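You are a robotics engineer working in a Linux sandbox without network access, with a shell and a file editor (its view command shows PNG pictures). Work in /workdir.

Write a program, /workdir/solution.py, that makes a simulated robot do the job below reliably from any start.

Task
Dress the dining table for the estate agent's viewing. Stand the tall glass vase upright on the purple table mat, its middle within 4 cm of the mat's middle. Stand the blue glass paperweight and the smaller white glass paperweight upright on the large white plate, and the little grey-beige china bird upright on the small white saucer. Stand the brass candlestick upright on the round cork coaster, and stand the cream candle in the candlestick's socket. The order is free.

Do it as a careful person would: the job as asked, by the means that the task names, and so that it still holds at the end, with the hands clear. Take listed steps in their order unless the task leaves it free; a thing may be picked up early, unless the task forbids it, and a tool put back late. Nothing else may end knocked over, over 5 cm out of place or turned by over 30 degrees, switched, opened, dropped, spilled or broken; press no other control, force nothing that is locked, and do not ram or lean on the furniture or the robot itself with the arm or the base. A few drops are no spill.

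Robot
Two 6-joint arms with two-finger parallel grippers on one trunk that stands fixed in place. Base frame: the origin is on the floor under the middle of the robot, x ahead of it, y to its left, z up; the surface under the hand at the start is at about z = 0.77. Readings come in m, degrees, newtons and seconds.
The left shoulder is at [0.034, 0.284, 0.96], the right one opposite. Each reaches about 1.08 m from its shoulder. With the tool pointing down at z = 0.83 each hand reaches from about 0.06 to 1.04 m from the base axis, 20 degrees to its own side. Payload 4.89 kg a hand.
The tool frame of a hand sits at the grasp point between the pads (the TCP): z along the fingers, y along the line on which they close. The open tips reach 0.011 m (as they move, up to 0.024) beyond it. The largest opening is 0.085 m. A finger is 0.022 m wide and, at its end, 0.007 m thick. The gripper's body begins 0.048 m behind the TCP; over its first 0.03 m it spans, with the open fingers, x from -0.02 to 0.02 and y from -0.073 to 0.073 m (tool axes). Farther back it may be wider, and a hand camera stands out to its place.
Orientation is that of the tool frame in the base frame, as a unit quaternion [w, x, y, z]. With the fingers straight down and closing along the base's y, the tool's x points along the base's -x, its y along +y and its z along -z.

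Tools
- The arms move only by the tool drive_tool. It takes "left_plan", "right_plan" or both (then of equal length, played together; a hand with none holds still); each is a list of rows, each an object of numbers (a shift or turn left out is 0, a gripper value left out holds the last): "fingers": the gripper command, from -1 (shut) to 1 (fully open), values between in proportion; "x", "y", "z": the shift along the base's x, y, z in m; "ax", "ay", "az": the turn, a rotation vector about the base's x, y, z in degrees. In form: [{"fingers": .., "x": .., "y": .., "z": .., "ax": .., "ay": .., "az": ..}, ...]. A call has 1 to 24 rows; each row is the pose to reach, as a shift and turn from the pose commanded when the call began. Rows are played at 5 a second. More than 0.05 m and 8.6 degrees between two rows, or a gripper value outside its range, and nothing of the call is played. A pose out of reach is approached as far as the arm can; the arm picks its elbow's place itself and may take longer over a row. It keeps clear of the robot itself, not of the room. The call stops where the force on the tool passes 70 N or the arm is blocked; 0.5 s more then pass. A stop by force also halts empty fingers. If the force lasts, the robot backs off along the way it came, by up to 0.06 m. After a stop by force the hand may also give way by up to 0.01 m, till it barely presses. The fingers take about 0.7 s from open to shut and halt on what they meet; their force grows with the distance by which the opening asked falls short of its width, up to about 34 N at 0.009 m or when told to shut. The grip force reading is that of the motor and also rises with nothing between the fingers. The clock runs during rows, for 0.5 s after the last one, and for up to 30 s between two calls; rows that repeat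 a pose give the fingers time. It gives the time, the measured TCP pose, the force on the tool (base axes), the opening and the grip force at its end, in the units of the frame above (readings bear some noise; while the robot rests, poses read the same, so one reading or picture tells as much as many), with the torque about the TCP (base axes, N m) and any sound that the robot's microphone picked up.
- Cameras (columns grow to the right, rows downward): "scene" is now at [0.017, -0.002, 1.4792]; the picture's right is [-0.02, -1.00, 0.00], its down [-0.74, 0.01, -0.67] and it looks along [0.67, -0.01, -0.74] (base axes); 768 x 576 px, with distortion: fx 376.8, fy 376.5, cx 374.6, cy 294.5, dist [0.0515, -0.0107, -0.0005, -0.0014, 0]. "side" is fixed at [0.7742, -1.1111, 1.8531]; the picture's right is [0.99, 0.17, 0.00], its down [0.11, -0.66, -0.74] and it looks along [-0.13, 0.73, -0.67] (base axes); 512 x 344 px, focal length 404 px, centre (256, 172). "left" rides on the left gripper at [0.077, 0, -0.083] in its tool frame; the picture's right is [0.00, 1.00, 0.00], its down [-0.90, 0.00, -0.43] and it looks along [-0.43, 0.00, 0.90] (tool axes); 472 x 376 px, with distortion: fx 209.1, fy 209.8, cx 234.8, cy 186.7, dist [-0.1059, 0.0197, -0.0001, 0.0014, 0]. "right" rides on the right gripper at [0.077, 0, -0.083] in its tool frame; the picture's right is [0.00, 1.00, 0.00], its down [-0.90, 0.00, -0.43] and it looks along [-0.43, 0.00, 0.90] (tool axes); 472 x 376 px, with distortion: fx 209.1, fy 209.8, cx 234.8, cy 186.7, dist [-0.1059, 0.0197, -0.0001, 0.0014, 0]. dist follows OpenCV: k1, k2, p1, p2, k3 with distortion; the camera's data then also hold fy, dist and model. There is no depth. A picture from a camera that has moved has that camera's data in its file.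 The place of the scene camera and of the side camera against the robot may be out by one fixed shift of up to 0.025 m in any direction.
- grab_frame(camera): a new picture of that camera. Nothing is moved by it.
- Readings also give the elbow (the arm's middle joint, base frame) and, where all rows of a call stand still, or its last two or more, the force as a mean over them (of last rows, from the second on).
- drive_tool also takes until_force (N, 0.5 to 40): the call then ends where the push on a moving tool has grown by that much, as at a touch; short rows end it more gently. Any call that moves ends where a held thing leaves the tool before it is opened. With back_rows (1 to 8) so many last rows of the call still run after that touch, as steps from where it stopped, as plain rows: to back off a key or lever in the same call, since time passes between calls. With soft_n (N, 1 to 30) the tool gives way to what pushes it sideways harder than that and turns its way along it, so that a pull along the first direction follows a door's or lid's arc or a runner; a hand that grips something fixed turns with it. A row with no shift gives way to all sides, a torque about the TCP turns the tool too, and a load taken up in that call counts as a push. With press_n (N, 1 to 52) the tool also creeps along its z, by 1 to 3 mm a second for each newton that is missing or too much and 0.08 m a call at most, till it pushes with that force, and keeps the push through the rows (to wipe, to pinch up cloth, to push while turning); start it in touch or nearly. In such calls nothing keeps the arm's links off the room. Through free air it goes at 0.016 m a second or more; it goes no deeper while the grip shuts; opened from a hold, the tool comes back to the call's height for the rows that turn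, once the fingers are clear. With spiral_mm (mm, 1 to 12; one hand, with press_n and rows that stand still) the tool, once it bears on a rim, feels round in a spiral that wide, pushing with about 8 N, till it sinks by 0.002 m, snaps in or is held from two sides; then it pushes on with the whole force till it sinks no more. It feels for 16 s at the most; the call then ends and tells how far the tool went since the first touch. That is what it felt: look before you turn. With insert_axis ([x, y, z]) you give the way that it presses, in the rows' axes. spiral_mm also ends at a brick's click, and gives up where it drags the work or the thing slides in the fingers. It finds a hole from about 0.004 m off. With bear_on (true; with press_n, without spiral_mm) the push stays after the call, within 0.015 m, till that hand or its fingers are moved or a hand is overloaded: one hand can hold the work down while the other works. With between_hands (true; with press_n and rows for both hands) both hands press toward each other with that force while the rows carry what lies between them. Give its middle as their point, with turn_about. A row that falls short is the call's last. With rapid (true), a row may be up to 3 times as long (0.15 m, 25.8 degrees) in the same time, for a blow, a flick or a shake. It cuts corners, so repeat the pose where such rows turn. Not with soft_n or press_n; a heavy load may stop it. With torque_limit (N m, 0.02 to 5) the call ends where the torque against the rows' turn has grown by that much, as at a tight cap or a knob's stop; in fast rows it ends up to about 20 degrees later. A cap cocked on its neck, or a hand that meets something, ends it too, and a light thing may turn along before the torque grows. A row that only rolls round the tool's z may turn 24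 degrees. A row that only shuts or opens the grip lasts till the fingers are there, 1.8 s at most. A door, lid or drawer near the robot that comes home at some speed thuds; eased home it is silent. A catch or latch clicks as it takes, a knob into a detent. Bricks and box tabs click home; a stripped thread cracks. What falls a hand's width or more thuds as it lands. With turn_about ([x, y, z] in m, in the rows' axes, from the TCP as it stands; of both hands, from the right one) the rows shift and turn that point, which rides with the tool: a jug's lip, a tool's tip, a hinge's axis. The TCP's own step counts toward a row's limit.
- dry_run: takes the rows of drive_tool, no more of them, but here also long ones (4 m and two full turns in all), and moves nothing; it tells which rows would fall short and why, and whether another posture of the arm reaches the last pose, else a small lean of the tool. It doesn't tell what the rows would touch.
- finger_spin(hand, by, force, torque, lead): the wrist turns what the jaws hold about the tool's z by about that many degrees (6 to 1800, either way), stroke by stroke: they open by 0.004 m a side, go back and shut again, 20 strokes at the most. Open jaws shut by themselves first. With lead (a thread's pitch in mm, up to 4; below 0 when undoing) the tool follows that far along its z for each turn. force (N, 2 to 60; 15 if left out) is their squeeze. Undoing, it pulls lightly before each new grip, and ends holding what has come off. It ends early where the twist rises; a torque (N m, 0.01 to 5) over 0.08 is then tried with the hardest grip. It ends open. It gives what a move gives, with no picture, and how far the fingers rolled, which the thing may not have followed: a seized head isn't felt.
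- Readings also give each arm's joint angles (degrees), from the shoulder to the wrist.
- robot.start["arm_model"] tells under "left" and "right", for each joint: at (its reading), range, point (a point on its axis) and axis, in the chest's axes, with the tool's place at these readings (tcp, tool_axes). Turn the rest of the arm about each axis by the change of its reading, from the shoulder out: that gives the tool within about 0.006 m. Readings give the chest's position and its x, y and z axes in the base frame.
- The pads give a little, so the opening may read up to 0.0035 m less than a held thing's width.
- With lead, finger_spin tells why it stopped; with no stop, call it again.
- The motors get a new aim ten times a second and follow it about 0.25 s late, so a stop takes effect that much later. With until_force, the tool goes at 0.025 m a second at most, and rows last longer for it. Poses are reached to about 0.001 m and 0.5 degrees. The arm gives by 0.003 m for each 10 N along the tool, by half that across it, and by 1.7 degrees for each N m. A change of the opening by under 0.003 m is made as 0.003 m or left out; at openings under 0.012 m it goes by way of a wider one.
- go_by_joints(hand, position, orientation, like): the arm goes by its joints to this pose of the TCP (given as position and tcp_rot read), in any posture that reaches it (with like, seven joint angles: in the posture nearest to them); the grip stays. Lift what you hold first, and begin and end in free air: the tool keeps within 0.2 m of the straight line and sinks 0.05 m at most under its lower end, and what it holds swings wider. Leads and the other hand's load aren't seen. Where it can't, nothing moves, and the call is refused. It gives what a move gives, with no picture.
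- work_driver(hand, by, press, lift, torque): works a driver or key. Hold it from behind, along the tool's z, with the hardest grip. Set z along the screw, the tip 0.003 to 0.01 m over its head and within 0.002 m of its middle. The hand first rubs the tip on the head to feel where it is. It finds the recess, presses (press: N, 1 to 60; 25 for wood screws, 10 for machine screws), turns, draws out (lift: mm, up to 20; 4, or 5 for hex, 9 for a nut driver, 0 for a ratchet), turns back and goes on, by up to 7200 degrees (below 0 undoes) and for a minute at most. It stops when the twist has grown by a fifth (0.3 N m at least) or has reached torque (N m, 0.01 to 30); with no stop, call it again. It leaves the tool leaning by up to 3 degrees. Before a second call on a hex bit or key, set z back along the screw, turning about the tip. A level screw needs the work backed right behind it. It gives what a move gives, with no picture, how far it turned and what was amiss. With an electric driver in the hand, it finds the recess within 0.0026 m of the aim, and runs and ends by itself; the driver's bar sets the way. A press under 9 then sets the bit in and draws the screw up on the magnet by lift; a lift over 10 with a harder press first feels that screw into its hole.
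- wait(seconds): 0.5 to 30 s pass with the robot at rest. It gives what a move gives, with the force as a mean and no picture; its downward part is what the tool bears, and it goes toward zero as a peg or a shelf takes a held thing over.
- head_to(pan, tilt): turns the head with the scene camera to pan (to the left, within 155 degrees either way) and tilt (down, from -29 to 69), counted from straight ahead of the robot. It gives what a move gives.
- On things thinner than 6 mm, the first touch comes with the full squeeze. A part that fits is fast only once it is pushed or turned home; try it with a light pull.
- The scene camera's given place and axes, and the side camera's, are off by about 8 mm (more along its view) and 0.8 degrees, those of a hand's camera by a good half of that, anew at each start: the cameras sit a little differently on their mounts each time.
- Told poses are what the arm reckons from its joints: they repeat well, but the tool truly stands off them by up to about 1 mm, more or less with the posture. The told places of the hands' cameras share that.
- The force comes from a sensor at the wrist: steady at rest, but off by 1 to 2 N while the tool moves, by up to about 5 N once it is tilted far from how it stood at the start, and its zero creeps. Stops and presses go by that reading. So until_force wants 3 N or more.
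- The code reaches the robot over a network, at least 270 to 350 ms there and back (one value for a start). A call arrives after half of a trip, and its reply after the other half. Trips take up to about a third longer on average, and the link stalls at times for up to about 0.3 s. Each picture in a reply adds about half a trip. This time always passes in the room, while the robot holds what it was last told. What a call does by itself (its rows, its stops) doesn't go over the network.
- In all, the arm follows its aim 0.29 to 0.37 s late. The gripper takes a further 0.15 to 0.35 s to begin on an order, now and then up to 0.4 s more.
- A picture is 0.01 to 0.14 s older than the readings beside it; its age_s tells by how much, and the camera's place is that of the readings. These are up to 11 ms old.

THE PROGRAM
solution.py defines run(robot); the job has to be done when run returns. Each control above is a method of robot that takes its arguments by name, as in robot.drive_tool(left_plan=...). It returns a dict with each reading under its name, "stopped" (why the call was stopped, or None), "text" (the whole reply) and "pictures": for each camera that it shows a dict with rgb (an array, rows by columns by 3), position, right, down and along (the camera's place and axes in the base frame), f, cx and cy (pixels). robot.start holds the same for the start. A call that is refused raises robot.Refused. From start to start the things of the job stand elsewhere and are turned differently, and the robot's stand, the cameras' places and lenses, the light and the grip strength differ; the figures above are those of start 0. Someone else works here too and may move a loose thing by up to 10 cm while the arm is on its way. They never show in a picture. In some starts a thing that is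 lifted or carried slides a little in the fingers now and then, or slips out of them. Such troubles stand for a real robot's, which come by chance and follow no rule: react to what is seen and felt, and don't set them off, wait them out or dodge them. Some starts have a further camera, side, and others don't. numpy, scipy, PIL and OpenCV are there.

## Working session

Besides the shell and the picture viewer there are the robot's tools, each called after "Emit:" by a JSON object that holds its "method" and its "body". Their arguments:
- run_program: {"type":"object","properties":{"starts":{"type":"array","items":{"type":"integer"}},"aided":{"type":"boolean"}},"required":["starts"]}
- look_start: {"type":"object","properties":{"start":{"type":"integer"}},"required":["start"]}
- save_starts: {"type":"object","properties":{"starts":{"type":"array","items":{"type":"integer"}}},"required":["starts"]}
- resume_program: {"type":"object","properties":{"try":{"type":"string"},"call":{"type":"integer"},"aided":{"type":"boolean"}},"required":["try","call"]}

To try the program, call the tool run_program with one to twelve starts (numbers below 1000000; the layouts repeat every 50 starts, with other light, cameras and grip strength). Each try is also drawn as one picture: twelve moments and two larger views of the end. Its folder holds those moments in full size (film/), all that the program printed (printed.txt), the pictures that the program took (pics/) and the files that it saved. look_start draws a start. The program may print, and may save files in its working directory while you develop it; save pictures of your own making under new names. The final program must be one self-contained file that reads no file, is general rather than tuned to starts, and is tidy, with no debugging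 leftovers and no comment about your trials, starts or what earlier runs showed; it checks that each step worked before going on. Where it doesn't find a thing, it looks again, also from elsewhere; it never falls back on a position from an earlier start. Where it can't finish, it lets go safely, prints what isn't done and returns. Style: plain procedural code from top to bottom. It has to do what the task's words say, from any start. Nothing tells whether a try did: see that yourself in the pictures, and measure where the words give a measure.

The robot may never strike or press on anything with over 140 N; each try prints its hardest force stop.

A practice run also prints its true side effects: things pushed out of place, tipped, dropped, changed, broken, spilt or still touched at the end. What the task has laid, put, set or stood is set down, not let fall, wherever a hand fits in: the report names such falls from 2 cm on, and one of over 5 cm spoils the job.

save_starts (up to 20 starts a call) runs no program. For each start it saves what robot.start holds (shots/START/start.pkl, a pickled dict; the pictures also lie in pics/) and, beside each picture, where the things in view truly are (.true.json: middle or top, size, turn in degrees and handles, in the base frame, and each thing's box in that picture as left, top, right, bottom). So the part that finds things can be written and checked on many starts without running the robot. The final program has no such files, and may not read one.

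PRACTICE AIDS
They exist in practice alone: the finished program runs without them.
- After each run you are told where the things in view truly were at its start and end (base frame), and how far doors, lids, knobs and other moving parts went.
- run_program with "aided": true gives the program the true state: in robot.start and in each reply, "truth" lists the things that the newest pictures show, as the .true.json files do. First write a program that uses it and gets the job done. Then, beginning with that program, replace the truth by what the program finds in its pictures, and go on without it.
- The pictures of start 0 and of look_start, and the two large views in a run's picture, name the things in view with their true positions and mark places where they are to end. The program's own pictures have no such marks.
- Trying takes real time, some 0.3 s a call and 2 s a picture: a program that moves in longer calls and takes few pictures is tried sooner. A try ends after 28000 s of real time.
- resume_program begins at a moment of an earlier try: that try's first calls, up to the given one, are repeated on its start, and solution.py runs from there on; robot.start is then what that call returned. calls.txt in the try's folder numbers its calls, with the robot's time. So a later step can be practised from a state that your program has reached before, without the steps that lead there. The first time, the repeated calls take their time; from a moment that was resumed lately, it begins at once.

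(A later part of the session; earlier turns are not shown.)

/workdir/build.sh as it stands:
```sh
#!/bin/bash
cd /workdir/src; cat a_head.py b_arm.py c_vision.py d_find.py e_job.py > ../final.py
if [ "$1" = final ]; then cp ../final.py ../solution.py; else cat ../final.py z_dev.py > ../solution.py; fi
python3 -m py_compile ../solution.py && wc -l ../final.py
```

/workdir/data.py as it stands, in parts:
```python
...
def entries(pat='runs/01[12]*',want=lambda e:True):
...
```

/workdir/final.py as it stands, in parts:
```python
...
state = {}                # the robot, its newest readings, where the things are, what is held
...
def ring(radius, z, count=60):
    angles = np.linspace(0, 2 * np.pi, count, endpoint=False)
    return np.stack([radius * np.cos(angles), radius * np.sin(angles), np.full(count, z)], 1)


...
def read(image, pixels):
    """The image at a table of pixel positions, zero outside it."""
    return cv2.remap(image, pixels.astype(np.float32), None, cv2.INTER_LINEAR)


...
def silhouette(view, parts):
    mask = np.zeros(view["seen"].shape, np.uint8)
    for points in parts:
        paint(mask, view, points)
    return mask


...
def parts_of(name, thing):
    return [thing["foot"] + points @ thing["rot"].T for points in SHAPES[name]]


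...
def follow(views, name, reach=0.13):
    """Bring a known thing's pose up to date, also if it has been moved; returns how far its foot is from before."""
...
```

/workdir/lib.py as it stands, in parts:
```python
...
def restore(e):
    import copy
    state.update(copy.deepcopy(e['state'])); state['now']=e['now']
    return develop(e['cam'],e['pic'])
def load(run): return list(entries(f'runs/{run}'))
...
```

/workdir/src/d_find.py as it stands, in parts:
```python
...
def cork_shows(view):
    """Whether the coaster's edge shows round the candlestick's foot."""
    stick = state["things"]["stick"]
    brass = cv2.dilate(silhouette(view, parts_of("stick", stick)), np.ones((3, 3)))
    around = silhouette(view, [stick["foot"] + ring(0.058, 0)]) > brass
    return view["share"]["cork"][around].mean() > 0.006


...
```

View /workdir/viz/a.png

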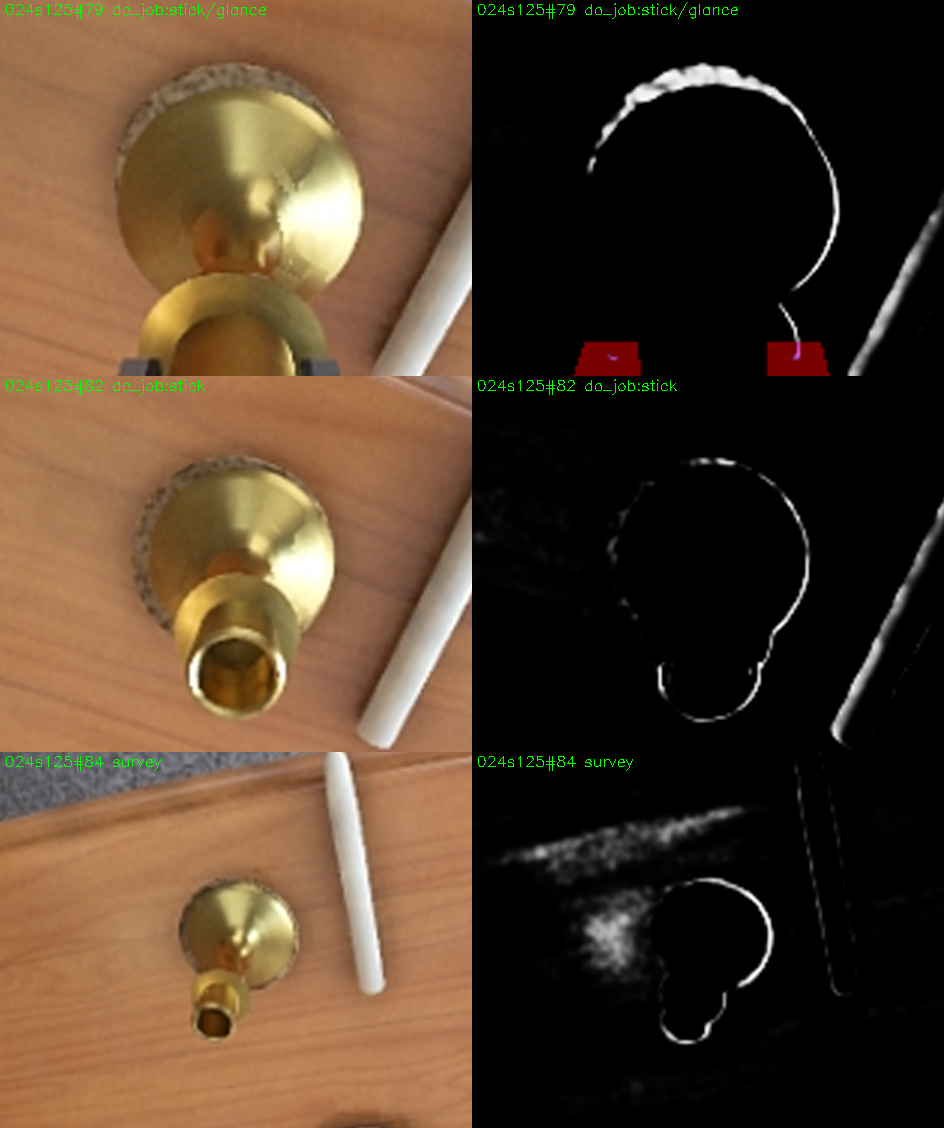

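```bash
cd /workdir && cat data.py | head -40; cat > t41.py <<'E'
from lib import *
import glob
rows=[]
for d in sorted(glob.glob('runs/01[6-9]_*')+glob.glob('runs/02[1-4]_*')):
    try: L=list(entries(d))
    except Exception as ex: continue
    pos=[e for e in L if e['tag']=='do_job:stick' and 'stick' in e.get('state',{}).get('things',{}) and e['cam']!='scene' and not e['state']['held']]
    neg=[e for e in L if e['tag'].startswith('do_job:stick/close_in')][:1]
    for kind,es in(('pos',pos),('neg',neg)):
        for e in es:
            v=restore(e)
            try: follow([v],'stick')
            except Trouble: continue
            stick=state['things']['stick']
            brass=cv2.dilate(silhouette(v,parts_of('stick',stick)),np.ones((3,3)))
            around=(silhouette(v,[stick['foot']+ring(0.058,0)])>brass)&(v['seen']>0)
            c=cv2.GaussianBlur(v['colour'],(0,0),0.7)[around]
            rows.append((kind,e['id'],v['share']['cork'][around].mean(),c))
pickle.dump(rows,open('cork.pkl','wb'))
E
time python3 t41.py; cat > t42.py <<'E'
import pickle,numpy as np
R=pickle.load(open('cork.pkl','rb'))
print(len(R))
def rep(n,f):
    p=sorted(round(float(f(r)),3) for r in R if r[0]=='pos'); q=sorted(round(float(f(r)),3) for r in R if r[0]=='neg')
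    print(n,len(p),len(q),'pos low',p[:6],'med',p[len(p)//2],'neg high',q[-6:])
rep('old',lambda r:r[2])
for a in(0.08,0.1,0.12,0.15):
  for b in(0.02,0.04,0.06):
    rep(f'{a} {b}',lambda r:((r[3][:,0]-np.median(r[3][:,0])>a)&(r[3][:,1]-np.median(r[3][:,1])>b)&(r[3][:,0]<.35)).mean())
    rep(f'  abs {a} {b}',lambda r:((r[3][:,0]>a)&(r[3][:,1]>b)&(r[3][:,0]<.35)).mean())
E
python3 t42.py
```

```text
import pickle,glob,numpy as np
def runs(pat='runs/01[12]*'):
    return sorted(glob.glob(pat),key=lambda s:(s[:8],int(s.split('start')[1])))
def entries(pat='runs/01[12]*',want=lambda e:True):
    for d in runs(pat):
        try: L=pickle.load(open(d+'/log.pkl','rb'))
        except FileNotFoundError: continue
        for i,e in enumerate(L):
            e['id']=f"{d[5:8]}s{d.split('start')[1]}#{i}"; e['run']=d
            for k in('position','right','down','along','dist'): e['pic'][k]=np.array(e['pic'][k],float)
            if want(e): yield e
136
old 68 68 pos low [0.005, 0.014, 0.015, 0.016, 0.018, 0.026] med 0.058 neg high [0.01, 0.01, 0.011, 0.014, 0.015, 0.024]
0.08 0.02 68 68 pos low [0.001, 0.002, 0.004, 0.005, 0.005, 0.006] med 0.05 neg high [0.0, 0.0, 0.001, 0.002, 0.008, 0.018]
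  abs 0.08 0.02 68 68 pos low [0.031, 0.037, 0.041, 0.042, 0.046, 0.047] med 0.124 neg high [0.019, 0.019, 0.025, 0.025, 0.046, 0.054]
0.08 0.04 68 68 pos low [0.0, 0.001, 0.002, 0.002, 0.002, 0.004] med 0.044 neg high [0.0, 0.0, 0.0, 0.001, 0.008, 0.009]
  abs 0.08 0.04 68 68 pos low [0.023, 0.024, 0.025, 0.03, 0.031, 0.033] med 0.097 neg high [0.003, 0.004, 0.005, 0.006, 0.007, 0.02]
0.08 0.06 68 68 pos low [0.0, 0.0, 0.0, 0.0, 0.001, 0.001] med 0.022 neg high [0.0, 0.0, 0.0, 0.0, 0.004, 0.008]
  abs 0.08 0.06 68 68 pos low [0.004, 0.007, 0.009, 0.01, 0.013, 0.013] med 0.05 neg high [0.001, 0.002, 0.002, 0.003, 0.003, 0.008]
0.1 0.02 68 68 pos low [0.0, 0.0, 0.0, 0.0, 0.001, 0.001] med 0.028 neg high [0.0, 0.0, 0.0, 0.0, 0.002, 0.018]
  abs 0.1 0.02 68 68 pos low [0.012, 0.013, 0.014, 0.018, 0.022, 0.022] med 0.092 neg high [0.001, 0.001, 0.002, 0.003, 0.01, 0.011]
0.1 0.04 68 68 pos low [0.0, 0.0, 0.0, 0.0, 0.001, 0.001] med 0.025 neg high [0.0, 0.0, 0.0, 0.0, 0.002, 0.009]
  abs 0.1 0.04 68 68 pos low [0.011, 0.012, 0.012, 0.014, 0.014, 0.015] med 0.074 neg high [0.0, 0.001, 0.001, 0.001, 0.005, 0.011]
0.1 0.06 68 68 pos low [0.0, 0.0, 0.0, 0.0, 0.0, 0.0] med 0.013 neg high [0.0, 0.0, 0.0, 0.0, 0.002, 0.004]
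  abs 0.1 0.06 68 68 pos low [0.002, 0.003, 0.004, 0.004, 0.006, 0.008] med 0.043 neg high [0.0, 0.0, 0.0, 0.001, 0.001, 0.006]
0.12 0.02 68 68 pos low [0.0, 0.0, 0.0, 0.0, 0.0, 0.0] med 0.011 neg high [0.0, 0.0, 0.0, 0.0, 0.0, 0.017]
  abs 0.12 0.02 68 68 pos low [0.002, 0.002, 0.004, 0.006, 0.007, 0.008] med 0.06 neg high [0.0, 0.0, 0.001, 0.002, 0.003, 0.01]
0.12 0.04 68 68 pos low [0.0, 0.0, 0.0, 0.0, 0.0, 0.0] med 0.011 neg high [0.0, 0.0, 0.0, 0.0, 0.0, 0.009]
  abs 0.12 0.04 68 68 pos low [0.0, 0.002, 0.004, 0.006, 0.007, 0.007] med 0.055 neg high [0.0, 0.0, 0.0, 0.0, 0.003, 0.005]
0.12 0.06 68 68 pos low [0.0, 0.0, 0.0, 0.0, 0.0, 0.0] med 0.007 neg high [0.0, 0.0, 0.0, 0.0, 0.0, 0.004]
  abs 0.12 0.06 68 68 pos low [0.0, 0.001, 0.002, 0.003, 0.003, 0.003] med 0.038 neg high [0.0, 0.0, 0.0, 0.0, 0.001, 0.002]
0.15 0.02 68 68 pos low [0.0, 0.0, 0.0, 0.0, 0.0, 0.0] med 0.001 neg high [0.0, 0.0, 0.0, 0.0, 0.0, 0.015]
  abs 0.15 0.02 68 68 pos low [0.0, 0.0, 0.0, 0.0, 0.001, 0.001] med 0.023 neg high [0.0, 0.0, 0.0, 0.0, 0.0, 0.01]
0.15 0.04 68 68 pos low [0.0, 0.0, 0.0, 0.0, 0.0, 0.0] med 0.001 neg high [0.0, 0.0, 0.0, 0.0, 0.0, 0.009]
  abs 0.15 0.04 68 68 pos low [0.0, 0.0, 0.0, 0.0, 0.001, 0.001] med 0.023 neg high [0.0, 0.0, 0.0, 0.0, 0.0, 0.005]
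0.15 0.06 68 68 pos low [0.0, 0.0, 0.0, 0.0, 0.0, 0.0] med 0.001 neg high [0.0, 0.0, 0.0, 0.0, 0.0, 0.004]
  abs 0.15 0.06 68 68 pos low [0.0, 0.0, 0.0, 0.0, 0.0, 0.0] med 0.018 neg high [0.0, 0.0, 0.0, 0.0, 0.0, 0.001]
real	0m16.085s
user	0m12.249s
sys	0m2.439s
```

```bash
cd /workdir && cat > t42.py <<'E'
import pickle,numpy as np
from itertools import product
R=pickle.load(open('cork.pkl','rb'))
out=[]
def rep(n,f):
    p=sorted(round(float(f(r[3])),3) for r in R if r[0]=='pos'); q=sorted(round(float(f(r[3])),3) for r in R if r[0]=='neg')
    out.append(((p[0]+p[1]+.002)/(q[-1]+q[-2]+.002),n,p[:5],p[len(p)//2],q[-5:]))
for a,b,top,br in product((0.04,0.06,0.07,0.08,0.09),(0.02,0.03,0.04,0.05),(0.25,0.35),(0,0.1,0.2,0.3,9)):
    rep(f'{a} {b} {top} {br}',lambda c:((c[:,0]>a)&(c[:,1]>b)&(c[:,0]<top)&(c[:,2]<br)).mean())
for o in sorted(out,key=lambda o:-o[0])[:25]: print(o)
E
python3 t42.py
```

```text
(2.8333333333333335, '0.08 0.04 0.25 0', [0.007, 0.008, 0.012, 0.012, 0.014], 0.07, [0.002, 0.002, 0.002, 0.002, 0.002])
(2.8333333333333335, '0.08 0.04 0.35 0', [0.007, 0.008, 0.012, 0.012, 0.014], 0.07, [0.002, 0.002, 0.002, 0.002, 0.002])
(2.615384615384616, '0.06 0.04 0.25 0', [0.013, 0.019, 0.022, 0.025, 0.029], 0.086, [0.004, 0.004, 0.005, 0.005, 0.006])
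(2.615384615384616, '0.06 0.04 0.35 0', [0.013, 0.019, 0.022, 0.025, 0.029], 0.086, [0.004, 0.004, 0.005, 0.005, 0.006])
(2.303030303030303, '0.06 0.04 0.25 0.1', [0.034, 0.04, 0.044, 0.046, 0.046], 0.113, [0.009, 0.009, 0.01, 0.011, 0.02])
(2.303030303030303, '0.06 0.04 0.35 0.1', [0.034, 0.04, 0.044, 0.046, 0.046], 0.113, [0.009, 0.009, 0.01, 0.011, 0.02])
(2.2727272727272725, '0.07 0.04 0.25 0', [0.01, 0.013, 0.015, 0.016, 0.02], 0.08, [0.002, 0.002, 0.003, 0.003, 0.006])
(2.2727272727272725, '0.07 0.04 0.35 0', [0.01, 0.013, 0.015, 0.016, 0.02], 0.08, [0.002, 0.002, 0.003, 0.003, 0.006])
(2.2222222222222223, '0.06 0.05 0.25 0', [0.006, 0.012, 0.012, 0.012, 0.013], 0.057, [0.002, 0.002, 0.002, 0.003, 0.004])
(2.2222222222222223, '0.06 0.05 0.35 0', [0.006, 0.012, 0.012, 0.012, 0.013], 0.057, [0.002, 0.002, 0.002, 0.003, 0.004])
(2.125, '0.07 0.05 0.25 0', [0.006, 0.009, 0.009, 0.009, 0.013], 0.054, [0.001, 0.002, 0.002, 0.002, 0.004])
(2.125, '0.07 0.05 0.35 0', [0.006, 0.009, 0.009, 0.009, 0.013], 0.054, [0.001, 0.002, 0.002, 0.002, 0.004])
(2.1, '0.07 0.04 0.25 0.1', [0.03, 0.031, 0.031, 0.036, 0.039], 0.105, [0.006, 0.007, 0.007, 0.01, 0.018])
(2.1, '0.07 0.04 0.35 0.1', [0.03, 0.031, 0.031, 0.036, 0.039], 0.105, [0.006, 0.007, 0.007, 0.01, 0.018])
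(2.090909090909091, '0.06 0.03 0.25 0', [0.017, 0.027, 0.028, 0.032, 0.035], 0.114, [0.008, 0.008, 0.01, 0.01, 0.01])
(2.090909090909091, '0.06 0.03 0.35 0', [0.017, 0.027, 0.028, 0.032, 0.035], 0.114, [0.008, 0.008, 0.01, 0.01, 0.01])
(2.0000000000000004, '0.08 0.03 0.25 0', [0.008, 0.01, 0.013, 0.019, 0.019], 0.084, [0.002, 0.002, 0.002, 0.002, 0.006])
(2.0000000000000004, '0.08 0.03 0.35 0', [0.008, 0.01, 0.013, 0.019, 0.019], 0.084, [0.002, 0.002, 0.002, 0.002, 0.006])
(2.0, '0.08 0.05 0.25 0', [0.005, 0.005, 0.005, 0.007, 0.008], 0.05, [0.001, 0.001, 0.001, 0.002, 0.002])
(2.0, '0.08 0.05 0.35 0', [0.005, 0.005, 0.005, 0.007, 0.008], 0.05, [0.001, 0.001, 0.001, 0.002, 0.002])
(1.9130434782608698, '0.06 0.05 0.25 0.1', [0.017, 0.025, 0.027, 0.028, 0.029], 0.081, [0.006, 0.006, 0.006, 0.006, 0.015])
(1.9130434782608698, '0.06 0.05 0.25 0.2', [0.017, 0.025, 0.027, 0.031, 0.033], 0.085, [0.006, 0.006, 0.006, 0.006, 0.015])
(1.9130434782608698, '0.06 0.05 0.25 0.3', [0.017, 0.025, 0.027, 0.031, 0.033], 0.085, [0.006, 0.006, 0.006, 0.006, 0.015])
(1.9130434782608698, '0.06 0.05 0.25 9', [0.017, 0.025, 0.027, 0.031, 0.033], 0.085, [0.006, 0.006, 0.006, 0.006, 0.015])
(1.9130434782608698, '0.06 0.05 0.35 0.1', [0.017, 0.025, 0.027, 0.028, 0.029], 0.081, [0.006, 0.006, 0.006, 0.006, 0.015])
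```

```bash
cd /workdir && python3 - <<'E'
p='src/d_find.py'; s=open(p).read()
s=s.replace('''    """Whether the coaster's edge shows round the candlestick's foot."""''','''    """Whether the coaster's edge shows round the candlestick's foot, where it may lie in shadow."""''')
s=s.replace('''    return view["share"]["cork"][around].mean() > 0.006
''','''    pale, green, bright = cv2.GaussianBlur(view["colour"], (0, 0), 0.7)[around].T
    return np.mean((pale > 0.06) & (pale < 0.35) & (green > 0.04) & (bright < 0.1)) > 0.02
''')
open(p,'w').write(s)
E
./build.sh; cat > t43.py <<'E'
from lib import *
import glob
from collections import Counter
C=Counter()
for d in sorted(glob.glob('runs/01[6-9]_*')+glob.glob('runs/02[1-4]_*')):
    L=list(entries(d))
    pos=[e for e in L if e['tag']=='do_job:stick' and 'stick' in e.get('state',{}).get('things',{}) and e['cam']!='scene' and not e['state']['held']]
    neg=[e for e in L if e['tag'].startswith('do_job:stick/close_in')][:1]
    for kind,es in(('pos',pos),('neg',neg)):
        for e in es:
            v=restore(e)
            try: follow([v],'stick')
            except Trouble: continue
            C[kind,bool(cork_shows(v))]+=1
print(C)
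E
python3 t43.py
```

```text
1486 ../final.py
Counter({('pos', True): 68, ('neg', False): 68})
```

Emit:
{"method": "run_program", "body": {"starts": [135,136,137,138,139,140,141,142,143,144,145,146], "aided": true}}

```text
start 135: the program ran to its end; ended at 342 s after 198 calls; force stops 0; side effects: none; picture: runs/025_start135/film.png
truly, at the start (base frame, m): tall glass vase middle [0.697, -0.058, 0.939], turned -77.0 degrees; table mat middle [0.99, -0.04, 0.773], turned -90.0 degrees; glass paperweight middle [0.583, -0.498, 0.805], turned -91.0 degrees; dinner plate middle [0.88, -0.34, 0.782], turned -90.0 degrees; glass paperweight middle [0.639, -0.289, 0.793], turned 179.0 degrees; china bird middle [0.68, -0.18, 0.796], turned -4.0 degrees; saucer middle [0.903, 0.361, 0.78], turned 91.0 degrees; brass candlestick middle [0.814, 0.204, 0.84], turned -37.0 degrees; coaster middle [0.622, 0.123, 0.773], turned -116.0 degrees; dinner candle middle [0.623, 0.26, 0.78], turned -90.0 degrees; left candlestick's socket top [0.814, 0.204, 0.882], turned -37.0 degrees
truly, at the end (base frame, m): tall glass vase middle [0.985, -0.043, 0.945], turned -75.0 degrees; table mat middle [0.99, -0.04, 0.773], turned -90.0 degrees; glass paperweight middle [0.922, -0.336, 0.812], turned -91.0 degrees; dinner plate middle [0.88, -0.34, 0.782], turned -90.0 degrees; glass paperweight middle [0.835, -0.346, 0.799], turned 169.0 degrees; china bird middle [0.894, 0.36, 0.802], turned 4.0 degrees; saucer middle [0.903, 0.361, 0.78], turned 90.0 degrees; brass candlestick middle [0.619, 0.125, 0.845], turned -37.0 degrees; coaster middle [0.622, 0.123, 0.773], turned -116.0 degrees; dinner candle middle [0.618, 0.127, 0.988], turned 59.0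 degrees; left candlestick's socket top [0.619, 0.125, 0.887], turned -37.0 degrees
poke 23.2 real 725 robot 342.1

start 136: the program ran to its end; ended at 319 s after 189 calls; force stops 0; side effects: none; picture: runs/025_start136/film.png
truly, at the start (base frame, m): tall glass vase middle [0.799, -0.07, 0.939], turned -180.0 degrees; table mat middle [0.99, -0.04, 0.773], turned -90.0 degrees; glass paperweight middle [0.603, -0.473, 0.805], turned -21.0 degrees; dinner plate middle [0.88, -0.362, 0.782], turned -87.0 degrees; glass paperweight middle [0.655, -0.275, 0.793], turned -107.0 degrees; china bird middle [0.613, -0.054, 0.796], turned -67.0 degrees; saucer middle [0.94, 0.323, 0.78], turned -122.0 degrees; brass candlestick middle [0.792, 0.092, 0.84], turned -67.0 degrees; coaster middle [0.654, 0.138, 0.773], turned 0.0 degrees; dinner candle middle [0.623, 0.26, 0.78], turned -90.0 degrees; left candlestick's socket top [0.792, 0.092, 0.882], turned -67.0 degrees
truly, at the end (base frame, m): tall glass vase middle [0.989, -0.038, 0.945], turned -180.0 degrees; table mat middle [0.99, -0.04, 0.773], turned -90.0 degrees; glass paperweight middle [0.916, -0.359, 0.812], turned -21.0 degrees; dinner plate middle [0.88, -0.362, 0.782], turned -87.0 degrees; glass paperweight middle [0.829, -0.37, 0.799], turned -96.0 degrees; china bird middle [0.932, 0.323, 0.802], turned -4.0 degrees; saucer middle [0.94, 0.323, 0.78], turned -122.0 degrees; brass candlestick middle [0.656, 0.141, 0.845], turned -67.0 degrees; coaster middle [0.654, 0.138, 0.773], turned 0.0 degrees; dinner candle middle [0.656, 0.143, 0.988], turned 55.0 degrees; left candlestick's socket top [0.656, 0.142, 0.887], turned -67.0 degrees
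poke 23.9 real 716 robot 318.4

start 137: the program ran to its end; ended at 336 s after 191 calls; force stops 0; side effects: none; picture: runs/025_start137/film.png
truly, at the start (base frame, m): tall glass vase middle [0.719, -0.005, 0.939], turned -83.0 degrees; table mat middle [0.94, 0.06, 0.773], turned -90.0 degrees; glass paperweight middle [0.579, -0.304, 0.805], turned 128.0 degrees; dinner plate middle [0.843, -0.287, 0.782], turned 1.0 degrees; glass paperweight middle [0.641, -0.164, 0.793], turned -118.0 degrees; china bird middle [0.604, 0.039, 0.796], turned -88.0 degrees; saucer middle [0.908, 0.369, 0.78], turned -167.0 degrees; brass candlestick middle [0.741, 0.317, 0.84], turned -10.0 degrees; coaster middle [0.592, 0.154, 0.773], turned 167.0 degrees; dinner candle middle [0.573, 0.36, 0.78], turned -90.0 degrees; left candlestick's socket top [0.741, 0.317, 0.882], turned -10.0 degrees
truly, at the end (base frame, m): tall glass vase middle [0.94, 0.059, 0.945], turned -80.0 degrees; table mat middle [0.94, 0.06, 0.773], turned -90.0 degrees; glass paperweight middle [0.882, -0.278, 0.812], turned 138.0 degrees; dinner plate middle [0.843, -0.287, 0.782], turned 1.0 degrees; glass paperweight middle [0.797, -0.298, 0.799], turned -119.0 degrees; china bird middle [0.9, 0.372, 0.802], turned -22.0 degrees; saucer middle [0.908, 0.369, 0.78], turned -167.0 degrees; brass candlestick middle [0.593, 0.161, 0.845], turned -8.0 degrees; coaster middle [0.593, 0.154, 0.773], turned 167.0 degrees; dinner candle middle [0.593, 0.161, 0.988], turned 41.0 degrees; left candlestick's socket top [0.593, 0.161, 0.887], turned -8.0 degrees; salt shaker middle [0.65, 0.55, 0.814], turned -90.0 degrees
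replan stick poke 23.6 real 722 robot 335.8

start 138: the program ran to its end; ended at 348 s after 208 calls; force stops 0; side effects: none; picture: runs/025_start138/film.png
truly, at the start (base frame, m): tall glass vase middle [0.68, 0.011, 0.939], turned -49.0 degrees; table mat middle [0.89, 0.06, 0.773], turned -90.0 degrees; glass paperweight middle [0.491, -0.379, 0.805], turned -50.0 degrees; dinner plate middle [0.749, -0.33, 0.782], turned -90.0 degrees; glass paperweight middle [0.54, -0.184, 0.793], turned 137.0 degrees; china bird middle [0.499, -0.075, 0.796], turned -101.0 degrees; saucer middle [0.848, 0.394, 0.78], turned -8.0 degrees; brass candlestick middle [0.701, 0.233, 0.84], turned 159.0 degrees; coaster middle [0.561, 0.246, 0.773], turned 64.0 degrees; dinner candle middle [0.523, 0.36, 0.78], turned -90.0 degrees; left candlestick's socket top [0.701, 0.233, 0.882], turned 159.0 degrees
truly, at the end (base frame, m): tall glass vase middle [0.886, 0.063, 0.945], turned -49.0 degrees; table mat middle [0.89, 0.06, 0.773], turned -90.0 degrees; glass paperweight middle [0.79, -0.323, 0.812], turned -50.0 degrees; dinner plate middle [0.749, -0.33, 0.782], turned -90.0 degrees; glass paperweight middle [0.706, -0.337, 0.799], turned -173.0 degrees; china bird middle [0.84, 0.397, 0.802], turned -21.0 degrees; saucer middle [0.848, 0.394, 0.78], turned -8.0 degrees; brass candlestick middle [0.56, 0.25, 0.845], turned 160.0 degrees; coaster middle [0.561, 0.246, 0.773], turned 64.0 degrees; dinner candle middle [0.558, 0.25, 0.988], turned 40.0 degrees; left candlestick's socket top [0.56, 0.25, 0.887], turned 160.0 degrees; salt shaker middle [0.6, 0.55, 0.814], turned -90.0 degrees
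poke -0.5 poke 22.3 real 755 robot 348.2

start 139: the program ran to its end; ended at 335 s after 195 calls; force stops 0; side effects: none; picture: runs/025_start139/film.png
truly, at the start (base frame, m): tall glass vase middle [0.75, 0.01, 0.939], turned -90.0 degrees; table mat middle [0.94, 0.01, 0.773], turned -90.0 degrees; glass paperweight middle [0.595, -0.549, 0.805], turned 24.0 degrees; dinner plate middle [0.831, -0.332, 0.782], turned -90.0 degrees; glass paperweight middle [0.635, -0.28, 0.793], turned 144.0 degrees; china bird middle [0.607, 0.008, 0.796], turned -170.0 degrees; saucer middle [0.838, 0.345, 0.78], turned 84.0 degrees; brass candlestick middle [0.754, 0.159, 0.84], turned 144.0 degrees; coaster middle [0.613, 0.111, 0.773], turned -167.0 degrees; dinner candle middle [0.573, 0.31, 0.78], turned -90.0 degrees; left candlestick's socket top [0.754, 0.159, 0.882], turned 144.0 degrees
truly, at the end (base frame, m): tall glass vase middle [0.949, -0.003, 0.945], turned -93.0 degrees; table mat middle [0.94, 0.01, 0.773], turned -90.0 degrees; glass paperweight middle [0.868, -0.328, 0.812], turned 24.0 degrees; dinner plate middle [0.831, -0.332, 0.782], turned -90.0 degrees; glass paperweight middle [0.782, -0.339, 0.799], turned 166.0 degrees; china bird middle [0.847, 0.346, 0.802], turned -168.0 degrees; saucer middle [0.838, 0.345, 0.78], turned 84.0 degrees; brass candlestick middle [0.613, 0.112, 0.845], turned 141.0 degrees; coaster middle [0.613, 0.111, 0.773], turned -167.0 degrees; dinner candle middle [0.613, 0.113, 0.988], turned 46.0 degrees; left candlestick's socket top [0.613, 0.112, 0.887], turned 141.0 degrees; salt shaker middle [0.65, 0.5, 0.814], turned -90.0 degrees
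replan white poke 23.1 real 802 robot 334.9

start 140: the program ran to its end; ended at 338 s after 194 calls; force stops 0; side effects: none; picture: runs/025_start140/film.png
truly, at the start (base frame, m): tall glass vase middle [0.679, -0.041, 0.939], turned 35.0 degrees; table mat middle [0.89, 0.01, 0.773], turned -90.0 degrees; glass paperweight middle [0.536, -0.339, 0.805], turned 47.0 degrees; dinner plate middle [0.764, -0.459, 0.782], turned -77.0 degrees; glass paperweight middle [0.516, -0.223, 0.793], turned 3.0 degrees; china bird middle [0.498, -0.105, 0.796], turned 98.0 degrees; saucer middle [0.878, 0.246, 0.78], turned 2.0 degrees; brass candlestick middle [0.723, 0.339, 0.84], turned -76.0 degrees; coaster middle [0.503, 0.121, 0.773], turned -142.0 degrees; dinner candle middle [0.523, 0.31, 0.78], turned -90.0 degrees; left candlestick's socket top [0.723, 0.339, 0.882], turned -76.0 degrees; salt shaker middle [0.6, 0.5, 0.814], turned -90.0 degrees
truly, at the end (base frame, m): tall glass vase middle [0.886, 0.012, 0.945], turned 36.0 degrees; table mat middle [0.89, 0.01, 0.773], turned -90.0 degrees; glass paperweight middle [0.804, -0.461, 0.812], turned 61.0 degrees; dinner plate middle [0.764, -0.459, 0.782], turned -77.0 degrees; glass paperweight middle [0.718, -0.46, 0.799], turned 33.0 degrees; china bird middle [0.885, 0.237, 0.802], turned 130.0 degrees; saucer middle [0.878, 0.246, 0.78], turned 2.0 degrees; brass candlestick middle [0.5, 0.121, 0.845], turned -76.0 degrees; coaster middle [0.503, 0.121, 0.773], turned -142.0 degrees; dinner candle middle [0.5, 0.122, 0.988], turned 60.0 degrees; left candlestick's socket top [0.5, 0.121, 0.887], turned -76.0 degrees; salt shaker middle [0.6, 0.5, 0.814], turned -90.0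 degrees
poke 2.1 poke -1.3 poke 20.3 real 792 robot 337.6

start 141: the program ran to its end; ended at 335 s after 202 calls; force stops 0; side effects: none; picture: runs/025_start141/film.png
truly, at the start (base frame, m): tall glass vase middle [0.694, -0.059, 0.939], turned 1.0 degrees; table mat middle [0.89, 0.01, 0.773], turned -90.0 degrees; glass paperweight middle [0.498, -0.426, 0.805], turned 82.0 degrees; dinner plate middle [0.708, -0.292, 0.782], turned 86.0 degrees; glass paperweight middle [0.491, -0.321, 0.793], turned -76.0 degrees; china bird middle [0.49, 0.133, 0.796], turned -95.0 degrees; saucer middle [0.87, 0.26, 0.78], turned -90.0 degrees; brass candlestick middle [0.671, 0.402, 0.84], turned 89.0 degrees; coaster middle [0.703, 0.244, 0.773], turned 107.0 degrees; dinner candle middle [0.523, 0.31, 0.78], turned -90.0 degrees; left candlestick's socket top [0.671, 0.402, 0.882], turned 89.0 degrees
truly, at the end (base frame, m): tall glass vase middle [0.906, 0.016, 0.945], turned 4.0 degrees; table mat middle [0.89, 0.01, 0.773], turned -90.0 degrees; glass paperweight middle [0.747, -0.284, 0.812], turned 53.0 degrees; dinner plate middle [0.708, -0.292, 0.782], turned 86.0 degrees; glass paperweight middle [0.663, -0.303, 0.799], turned -76.0 degrees; china bird middle [0.862, 0.262, 0.802], turned -10.0 degrees; saucer middle [0.87, 0.26, 0.78], turned -90.0 degrees; brass candlestick middle [0.704, 0.247, 0.845], turned 89.0 degrees; coaster middle [0.703, 0.244, 0.773], turned 107.0 degrees; dinner candle middle [0.703, 0.248, 0.989], turned 61.0 degrees; left candlestick's socket top [0.704, 0.247, 0.887], turned 89.0 degrees; salt shaker middle [0.6, 0.5, 0.814], turned -90.0 degrees
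poke 1.3 poke -1.3 poke 24.5 real 720 robot 335.1

start 142: the program ran to its end; ended at 315 s after 187 calls; force stops 0; side effects: none; picture: runs/025_start142/film.png
truly, at the start (base frame, m): tall glass vase middle [0.791, -0.033, 0.939], turned 101.0 degrees; table mat middle [0.99, 0.01, 0.773], turned -90.0 degrees; glass paperweight middle [0.591, -0.324, 0.805], turned 23.0 degrees; dinner plate middle [0.863, -0.451, 0.782], turned 16.0 degrees; glass paperweight middle [0.642, -0.157, 0.793], turned -48.0 degrees; china bird middle [0.813, 0.107, 0.796], turned 3.0 degrees; saucer middle [0.917, 0.344, 0.78], turned 171.0 degrees; brass candlestick middle [0.636, 0.075, 0.84], turned 61.0 degrees; coaster middle [0.647, 0.209, 0.773], turned 10.0 degrees; dinner candle middle [0.623, 0.31, 0.78], turned -90.0 degrees; left candlestick's socket top [0.636, 0.075, 0.882], turned 61.0 degrees
truly, at the end (base frame, m): tall glass vase middle [0.991, 0.007, 0.945], turned 102.0 degrees; table mat middle [0.99, 0.01, 0.773], turned -90.0 degrees; glass paperweight middle [0.902, -0.452, 0.812], turned 23.0 degrees; dinner plate middle [0.863, -0.451, 0.782], turned 16.0 degrees; glass paperweight middle [0.815, -0.45, 0.799], turned -48.0 degrees; china bird middle [0.909, 0.343, 0.802], turned 1.0 degrees; saucer middle [0.917, 0.344, 0.78], turned 171.0 degrees; brass candlestick middle [0.647, 0.209, 0.845], turned 62.0 degrees; coaster middle [0.648, 0.209, 0.773], turned 10.0 degrees; dinner candle middle [0.647, 0.209, 0.988], turned 31.0 degrees; left candlestick's socket top [0.647, 0.209, 0.887], turned 62.0 degrees
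poke 22.4 real 706 robot 314.7

start 143: the program ran to its end; ended at 336 s after 190 calls; force stops 0; side effects: none; picture: runs/025_start143/film.png
truly, at the start (base frame, m): tall glass vase middle [0.741, -0.118, 0.939], turned -1.0 degrees; table mat middle [0.94, -0.04, 0.773], turned -90.0 degrees; glass paperweight middle [0.618, -0.47, 0.805], turned -111.0 degrees; dinner plate middle [0.837, -0.409, 0.782], turned -83.0 degrees; glass paperweight middle [0.559, -0.207, 0.793], turned 97.0 degrees; china bird middle [0.532, -0.034, 0.796], turned -74.0 degrees; saucer middle [0.857, 0.332, 0.78], turned -126.0 degrees; brass candlestick middle [0.763, 0.16, 0.84], turned -176.0 degrees; coaster middle [0.7, 0.019, 0.773], turned 81.0 degrees; dinner candle middle [0.573, 0.26, 0.78], turned -90.0 degrees; left candlestick's socket top [0.763, 0.16, 0.882], turned -176.0 degrees; salt shaker middle [0.65, 0.45, 0.814], turned -90.0 degrees
truly, at the end (base frame, m): tall glass vase middle [0.931, -0.039, 0.945], turned -1.0 degrees; table mat middle [0.94, -0.04, 0.773], turned -90.0 degrees; glass paperweight middle [0.877, -0.408, 0.812], turned -111.0 degrees; dinner plate middle [0.837, -0.409, 0.782], turned -83.0 degrees; glass paperweight middle [0.79, -0.413, 0.799], turned 97.0 degrees; china bird middle [0.849, 0.334, 0.802], turned -12.0 degrees; saucer middle [0.857, 0.332, 0.78], turned -126.0 degrees; brass candlestick middle [0.697, 0.019, 0.845], turned -176.0 degrees; coaster middle [0.7, 0.018, 0.773], turned 81.0 degrees; dinner candle middle [0.697, 0.021, 0.988], turned 52.0 degrees; left candlestick's socket top [0.697, 0.019, 0.887], turned -176.0 degrees; salt shaker middle [0.65, 0.45, 0.814], turned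 -90.0 degrees
poke 21.5 real 709 robot 335.8

start 144: the program ran to its end; ended at 361 s after 211 calls; force stops 0; side effects: none; picture: runs/025_start144/film.png
truly, at the start (base frame, m): tall glass vase middle [0.655, -0.017, 0.939], turned -85.0 degrees; table mat middle [0.89, 0.01, 0.773], turned -90.0 degrees; glass paperweight middle [0.702, -0.5, 0.805], turned 3.0 degrees; dinner plate middle [0.78, -0.29, 0.782], turned -90.0 degrees; glass paperweight middle [0.492, -0.214, 0.793], turned -129.0 degrees; china bird middle [0.488, -0.066, 0.796], turned -9.0 degrees; saucer middle [0.843, 0.364, 0.78], turned 72.0 degrees; brass candlestick middle [0.712, 0.176, 0.84], turned 107.0 degrees; coaster middle [0.569, 0.199, 0.773], turned 146.0 degrees; dinner candle middle [0.523, 0.31, 0.78], turned -90.0 degrees; left candlestick's socket top [0.712, 0.176, 0.882], turned 107.0 degrees
truly, at the end (base frame, m): tall glass vase middle [0.883, 0.01, 0.945], turned -87.0 degrees; table mat middle [0.89, 0.01, 0.773], turned -90.0 degrees; glass paperweight middle [0.816, -0.284, 0.812], turned 3.0 degrees; dinner plate middle [0.78, -0.29, 0.782], turned -90.0 degrees; glass paperweight middle [0.731, -0.302, 0.799], turned -129.0 degrees; china bird middle [0.836, 0.365, 0.802], turned -7.0 degrees; saucer middle [0.843, 0.364, 0.78], turned 72.0 degrees; brass candlestick middle [0.569, 0.2, 0.845], turned 107.0 degrees; coaster middle [0.569, 0.199, 0.773], turned 146.0 degrees; dinner candle middle [0.568, 0.202, 0.988], turned 61.0 degrees; left candlestick's socket top [0.569, 0.2, 0.887], turned 107.0 degrees; salt shaker middle [0.6, 0.5, 0.814], turned -90.0 degrees
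poke 2.1 poke -0.2 poke -0.3 poke 0.1 poke 21.9 real 834 robot 360.4

start 145: the program ran to its end; ended at 334 s after 193 calls; force stops 0; side effects: none; picture: runs/025_start145/film.png
truly, at the start (base frame, m): tall glass vase middle [0.75, 0.034, 0.939], turned -175.0 degrees; table mat middle [0.94, 0.01, 0.773], turned -90.0 degrees; glass paperweight middle [0.679, -0.51, 0.805], turned 18.0 degrees; dinner plate middle [0.83, -0.29, 0.782], turned -90.0 degrees; glass paperweight middle [0.539, -0.107, 0.793], turned -45.0 degrees; china bird middle [0.585, -0.001, 0.796], turned 179.0 degrees; saucer middle [0.836, 0.348, 0.78], turned -18.0 degrees; brass candlestick middle [0.759, 0.171, 0.84], turned 101.0 degrees; coaster middle [0.569, 0.143, 0.773], turned -80.0 degrees; dinner candle middle [0.573, 0.31, 0.78], turned -90.0 degrees; left candlestick's socket top [0.759, 0.171, 0.882], turned 101.0 degrees
truly, at the end (base frame, m): tall glass vase middle [0.933, 0.008, 0.945], turned -178.0 degrees; table mat middle [0.94, 0.01, 0.773], turned -90.0 degrees; glass paperweight middle [0.868, -0.283, 0.812], turned 19.0 degrees; dinner plate middle [0.83, -0.29, 0.782], turned -90.0 degrees; glass paperweight middle [0.783, -0.3, 0.799], turned -74.0 degrees; china bird middle [0.846, 0.348, 0.802], turned -177.0 degrees; saucer middle [0.836, 0.348, 0.78], turned -18.0 degrees; brass candlestick middle [0.57, 0.143, 0.845], turned 101.0 degrees; coaster middle [0.57, 0.143, 0.773], turned -80.0 degrees; dinner candle middle [0.57, 0.142, 0.988], turned 41.0 degrees; left candlestick's socket top [0.57, 0.143, 0.887], turned 101.0 degrees; salt shaker middle [0.65, 0.5, 0.814], turned -90.0 degrees
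poke -0.2 poke 21.8 real 737 robot 333.4

start 146: the program ran to its end; ended at 317 s after 183 calls; force stops 0; side effects: none; picture: runs/025_start146/film.png
truly, at the start (base frame, m): tall glass vase middle [0.748, -0.125, 0.939], turned -87.0 degrees; table mat middle [0.94, -0.04, 0.773], turned -90.0 degrees; glass paperweight middle [0.559, -0.598, 0.805], turned 33.0 degrees; dinner plate middle [0.83, -0.34, 0.782], turned -90.0 degrees; glass paperweight middle [0.594, -0.249, 0.793], turned -129.0 degrees; china bird middle [0.612, -0.074, 0.796], turned 90.0 degrees; saucer middle [0.925, 0.245, 0.78], turned -178.0 degrees; brass candlestick middle [0.692, 0.352, 0.84], turned 65.0 degrees; coaster middle [0.596, 0.061, 0.773], turned -161.0 degrees; dinner candle middle [0.573, 0.26, 0.78], turned -90.0 degrees; left candlestick's socket top [0.692, 0.352, 0.882], turned 65.0 degrees; salt shaker middle [0.65, 0.45, 0.814], turned -90.0 degrees
truly, at the end (base frame, m): tall glass vase middle [0.939, -0.043, 0.945], turned -87.0 degrees; table mat middle [0.94, -0.04, 0.773], turned -90.0 degrees; glass paperweight middle [0.87, -0.336, 0.812], turned 40.0 degrees; dinner plate middle [0.83, -0.34, 0.782], turned -90.0 degrees; glass paperweight middle [0.783, -0.346, 0.799], turned -119.0 degrees; china bird middle [0.936, 0.242, 0.802], turned 162.0 degrees; saucer middle [0.925, 0.245, 0.78], turned -178.0 degrees; brass candlestick middle [0.599, 0.062, 0.845], turned 65.0 degrees; coaster middle [0.596, 0.061, 0.773], turned -161.0 degrees; dinner candle middle [0.598, 0.061, 0.988], turned 52.0 degrees; left candlestick's socket top [0.599, 0.062, 0.887], turned 65.0 degrees; salt shaker middle [0.65, 0.45, 0.814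], turned -90.0 degrees
replan blue poke 21.8 real 770 robot 316.6
```

```bash
cd /workdir && python3 - <<'E'
import json
T=json.load(open('shots/0/pics/000_scene.true.json'))
for t in T['things']:
    if 'candle' in t['name']: print(t)
print([k for k in T if k!='things'])
E
tail -32 runs/025_start146/trace.txt | cut -c1-230; python3 -m pyflakes final.py 2>&1 | head; awk 'length>125{print FILENAME": "FNR": "length}' final.py; grep -n "#" final.py | cut -c1-170
```

```text
{'name': 'brass candlestick', 'centre': [0.707, 0.404, 0.84], 'size': [0.09, 0.09, 0.139], 'yaw': 97.0, 'tilt': 0, 'foot_top_z': [0.77, 0.909], 'box': [178, 233, 223, 293]}
{'name': 'dinner candle', 'centre': [0.573, 0.31, 0.78], 'size': [0.021, 0.021, 0.194], 'yaw': -90.0, 'tilt': 90, 'foot_top_z': [0.768, 0.792], 'box': [216, 284, 243, 357]}
{'name': "left candlestick's socket", 'top': [0.707, 0.404, 0.882], 'size': [0.022, 0.022], 'yaw': 97.0}
['time_s']
297.5 l23 [0.5832, 0.0689, 0.9892] F[0.2, 0.2, -2.1] w0.0207 row 22 (left hand): the force on the tool changed candle[0.598, 0.061, 0.99] y52 t0 f0.893
   foot [0.5985, 0.0616, 0.9204] [0.5979, 0.0619, 0.8932]
   = try_socket left 0.0218 
300.9 l12 [0.5833, 0.0687, 0.9859] F[0.8, 0.3, 19.2] w0.0207  candle[0.598, 0.061, 0.988] y52 t1 f0.891
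303.2 l1 [0.5831, 0.0688, 0.9859] F[1.0, 0.5, -1.5] w0.04  candle[0.598, 0.061, 0.988] y52 t0 f0.891
305.4 l6 [0.5331, 0.0965, 1.0305] F[1.1, 0.1, -2.4] w0.04 
   pic 81 left
   = fit_candle <[0.5998, 0.0599, 0.9134] y-30 s0.48 ax[-0.0306, 0.0034, 0.9995]> 
>> survey
308.4 l8 [0.4995, 0.3604, 1.1997] F[0.4, -0.2, -1.0] w0.0851 
310.4 r5 [0.4997, -0.3594, 1.2003] F[0.0, -0.7, -1.2] w0.0851 
   pic 82 scene
   pic 83 left
   pic 84 right
   = fit_candle <[0.6001, 0.0629, 0.8922] y-30 s0.73 ax[-0.0335, -0.0017, 0.9994]> 
   = fit_candle <[0.5963, 0.0583, 0.8928] y-30 s0.49 ax[-0.0174, 0.0082, 0.9998]> 
   = fit_candle <[0.5899, 0.0653, 0.9166] y-30 s0.34 ax[0.0016, -0.017, 0.9999]> 
   = take_stock None 
   plate <[0.8307, -0.3405, 0.77] y0 s0.97 ax[0.0, 0.0, 1.0]>
    saucer <[0.926, 0.243, 0.77] y0 s0.99 ax[0.0, 0.0, 1.0]>
    coaster <[0.5974, 0.0614, 0.77] y0 s0.71 ax[0.0, 0.0, 1.0]>
    vase <[0.9387, -0.0439, 0.776] y0 s0.59 ax[0.0, 0.0, 1.0]>
    mat <[0.94, -0.0414, 0.77] y181 s0.91 ax[0.0, 0.0, 1.0]>
    salt <[0.6524, 0.4481, 0.77] y0 s0.81 ax[0.0, 0.0, 1.0]>
    blue <[0.8692, -0.335, 0.776] y0 s0.60 ax[0.0, 0.0, 1.0]>
    white <[0.7852, -0.3458, 0.776] y0 s0.80 ax[0.0, 0.0, 1.0]>
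    bird <[0.9274, 0.2415, 0.776] y162 s0.69 ax[0.0, 0.0, 1.0]>
    stick <[0.5983, 0.0612, 0.776] y0 s0.90 ax[0.0, 0.0, 1.0]>
    candle <[0.6003, 0.0608, 0.8903] y-30 s0.00 ax[-0.0335, -0.0017, 0.9994]>

314.7 l5 [0.4203, 0.5199, 1.1798] F[0.5, -0.2, -0.6] w0.0851 
316.6 r5 [0.4198, -0.5193, 1.1797] F[1.1, -0.5, -0.4] w0.0851 
python3.13: No module named pyflakes
11:SEAT = 0.776              # top of the mat and the coaster, floor of the plate and the saucer
20:INSERTED = 0.015          # a candle that has sunk this far is in the socket
21:LONGEST_SLIDE = 0.033     # a thing that slides down farther than this is out of the fingers
22:SIGHT_GAP = 0.025         # with its foot this far above the socket, the candle leaves the socket in sight
24:# What things are stood on, with the radius within which they stand at the height SEAT.
27:# The room that a standing thing takes, as upright cylinders: (radius, height).
37:# The raised rims of the china: (inner radius, outer radius, height).
40:state = {}                # the robot, its newest readings, where the things are, what is held
47:# ---------------------------------------------------------------- geometry
78:# ---------------------------------------------------------------- arm model and clearance
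184:# ---------------------------------------------------------------- moving
360:# ---------------------------------------------------------------- what the things look like
382:# Each shape is a list of convex parts, in axes that have their origin in the middle of its foot.
400:# Colours against the wood of the table, as (pale, green, bright): the middle, and the spread.
410:# The colour that fills a thing, and the colour that its edge is told by.
414:# How a thing's colour differs from the china that it stands on, as weights that give 1 at its edge.
418:# ---------------------------------------------------------------- pictures
500:# ---------------------------------------------------------------- fitting shapes to a view
656:# ---------------------------------------------------------------- finding the things
658:# In the order in which they are sought: the least score that counts as a find, and the step between the turns tried.
662:# Small pale things that compete for the same spots, with a handicap for the shape that half fits the others too.
893:# ---------------------------------------------------------------- looking over the table
895:# Places of the left hand (mirrored for the right) with the turn and the tilt of the tool, from which the table is seen.
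944:# ---------------------------------------------------------------- where the things belong
946:# What is stood on what, in the order of work, and how far from the middle it may end.
971:# ---------------------------------------------------------------- taking and setting down with one hand
977:# The hand that is preferred, the TCP's height over the foot, the opening on the way in, the width that is held,
978:# the height of carrying, and spheres that cover the thing (the candlestick also as low as it may slide).
1208:# ---------------------------------------------------------------- the candle
1288:        # The foot rests on the rim, so its height is known, and with that how far along the line of sight it is.
1329:# ---------------------------------------------------------------- the vase
1422:# ---------------------------------------------------------------- the job
```

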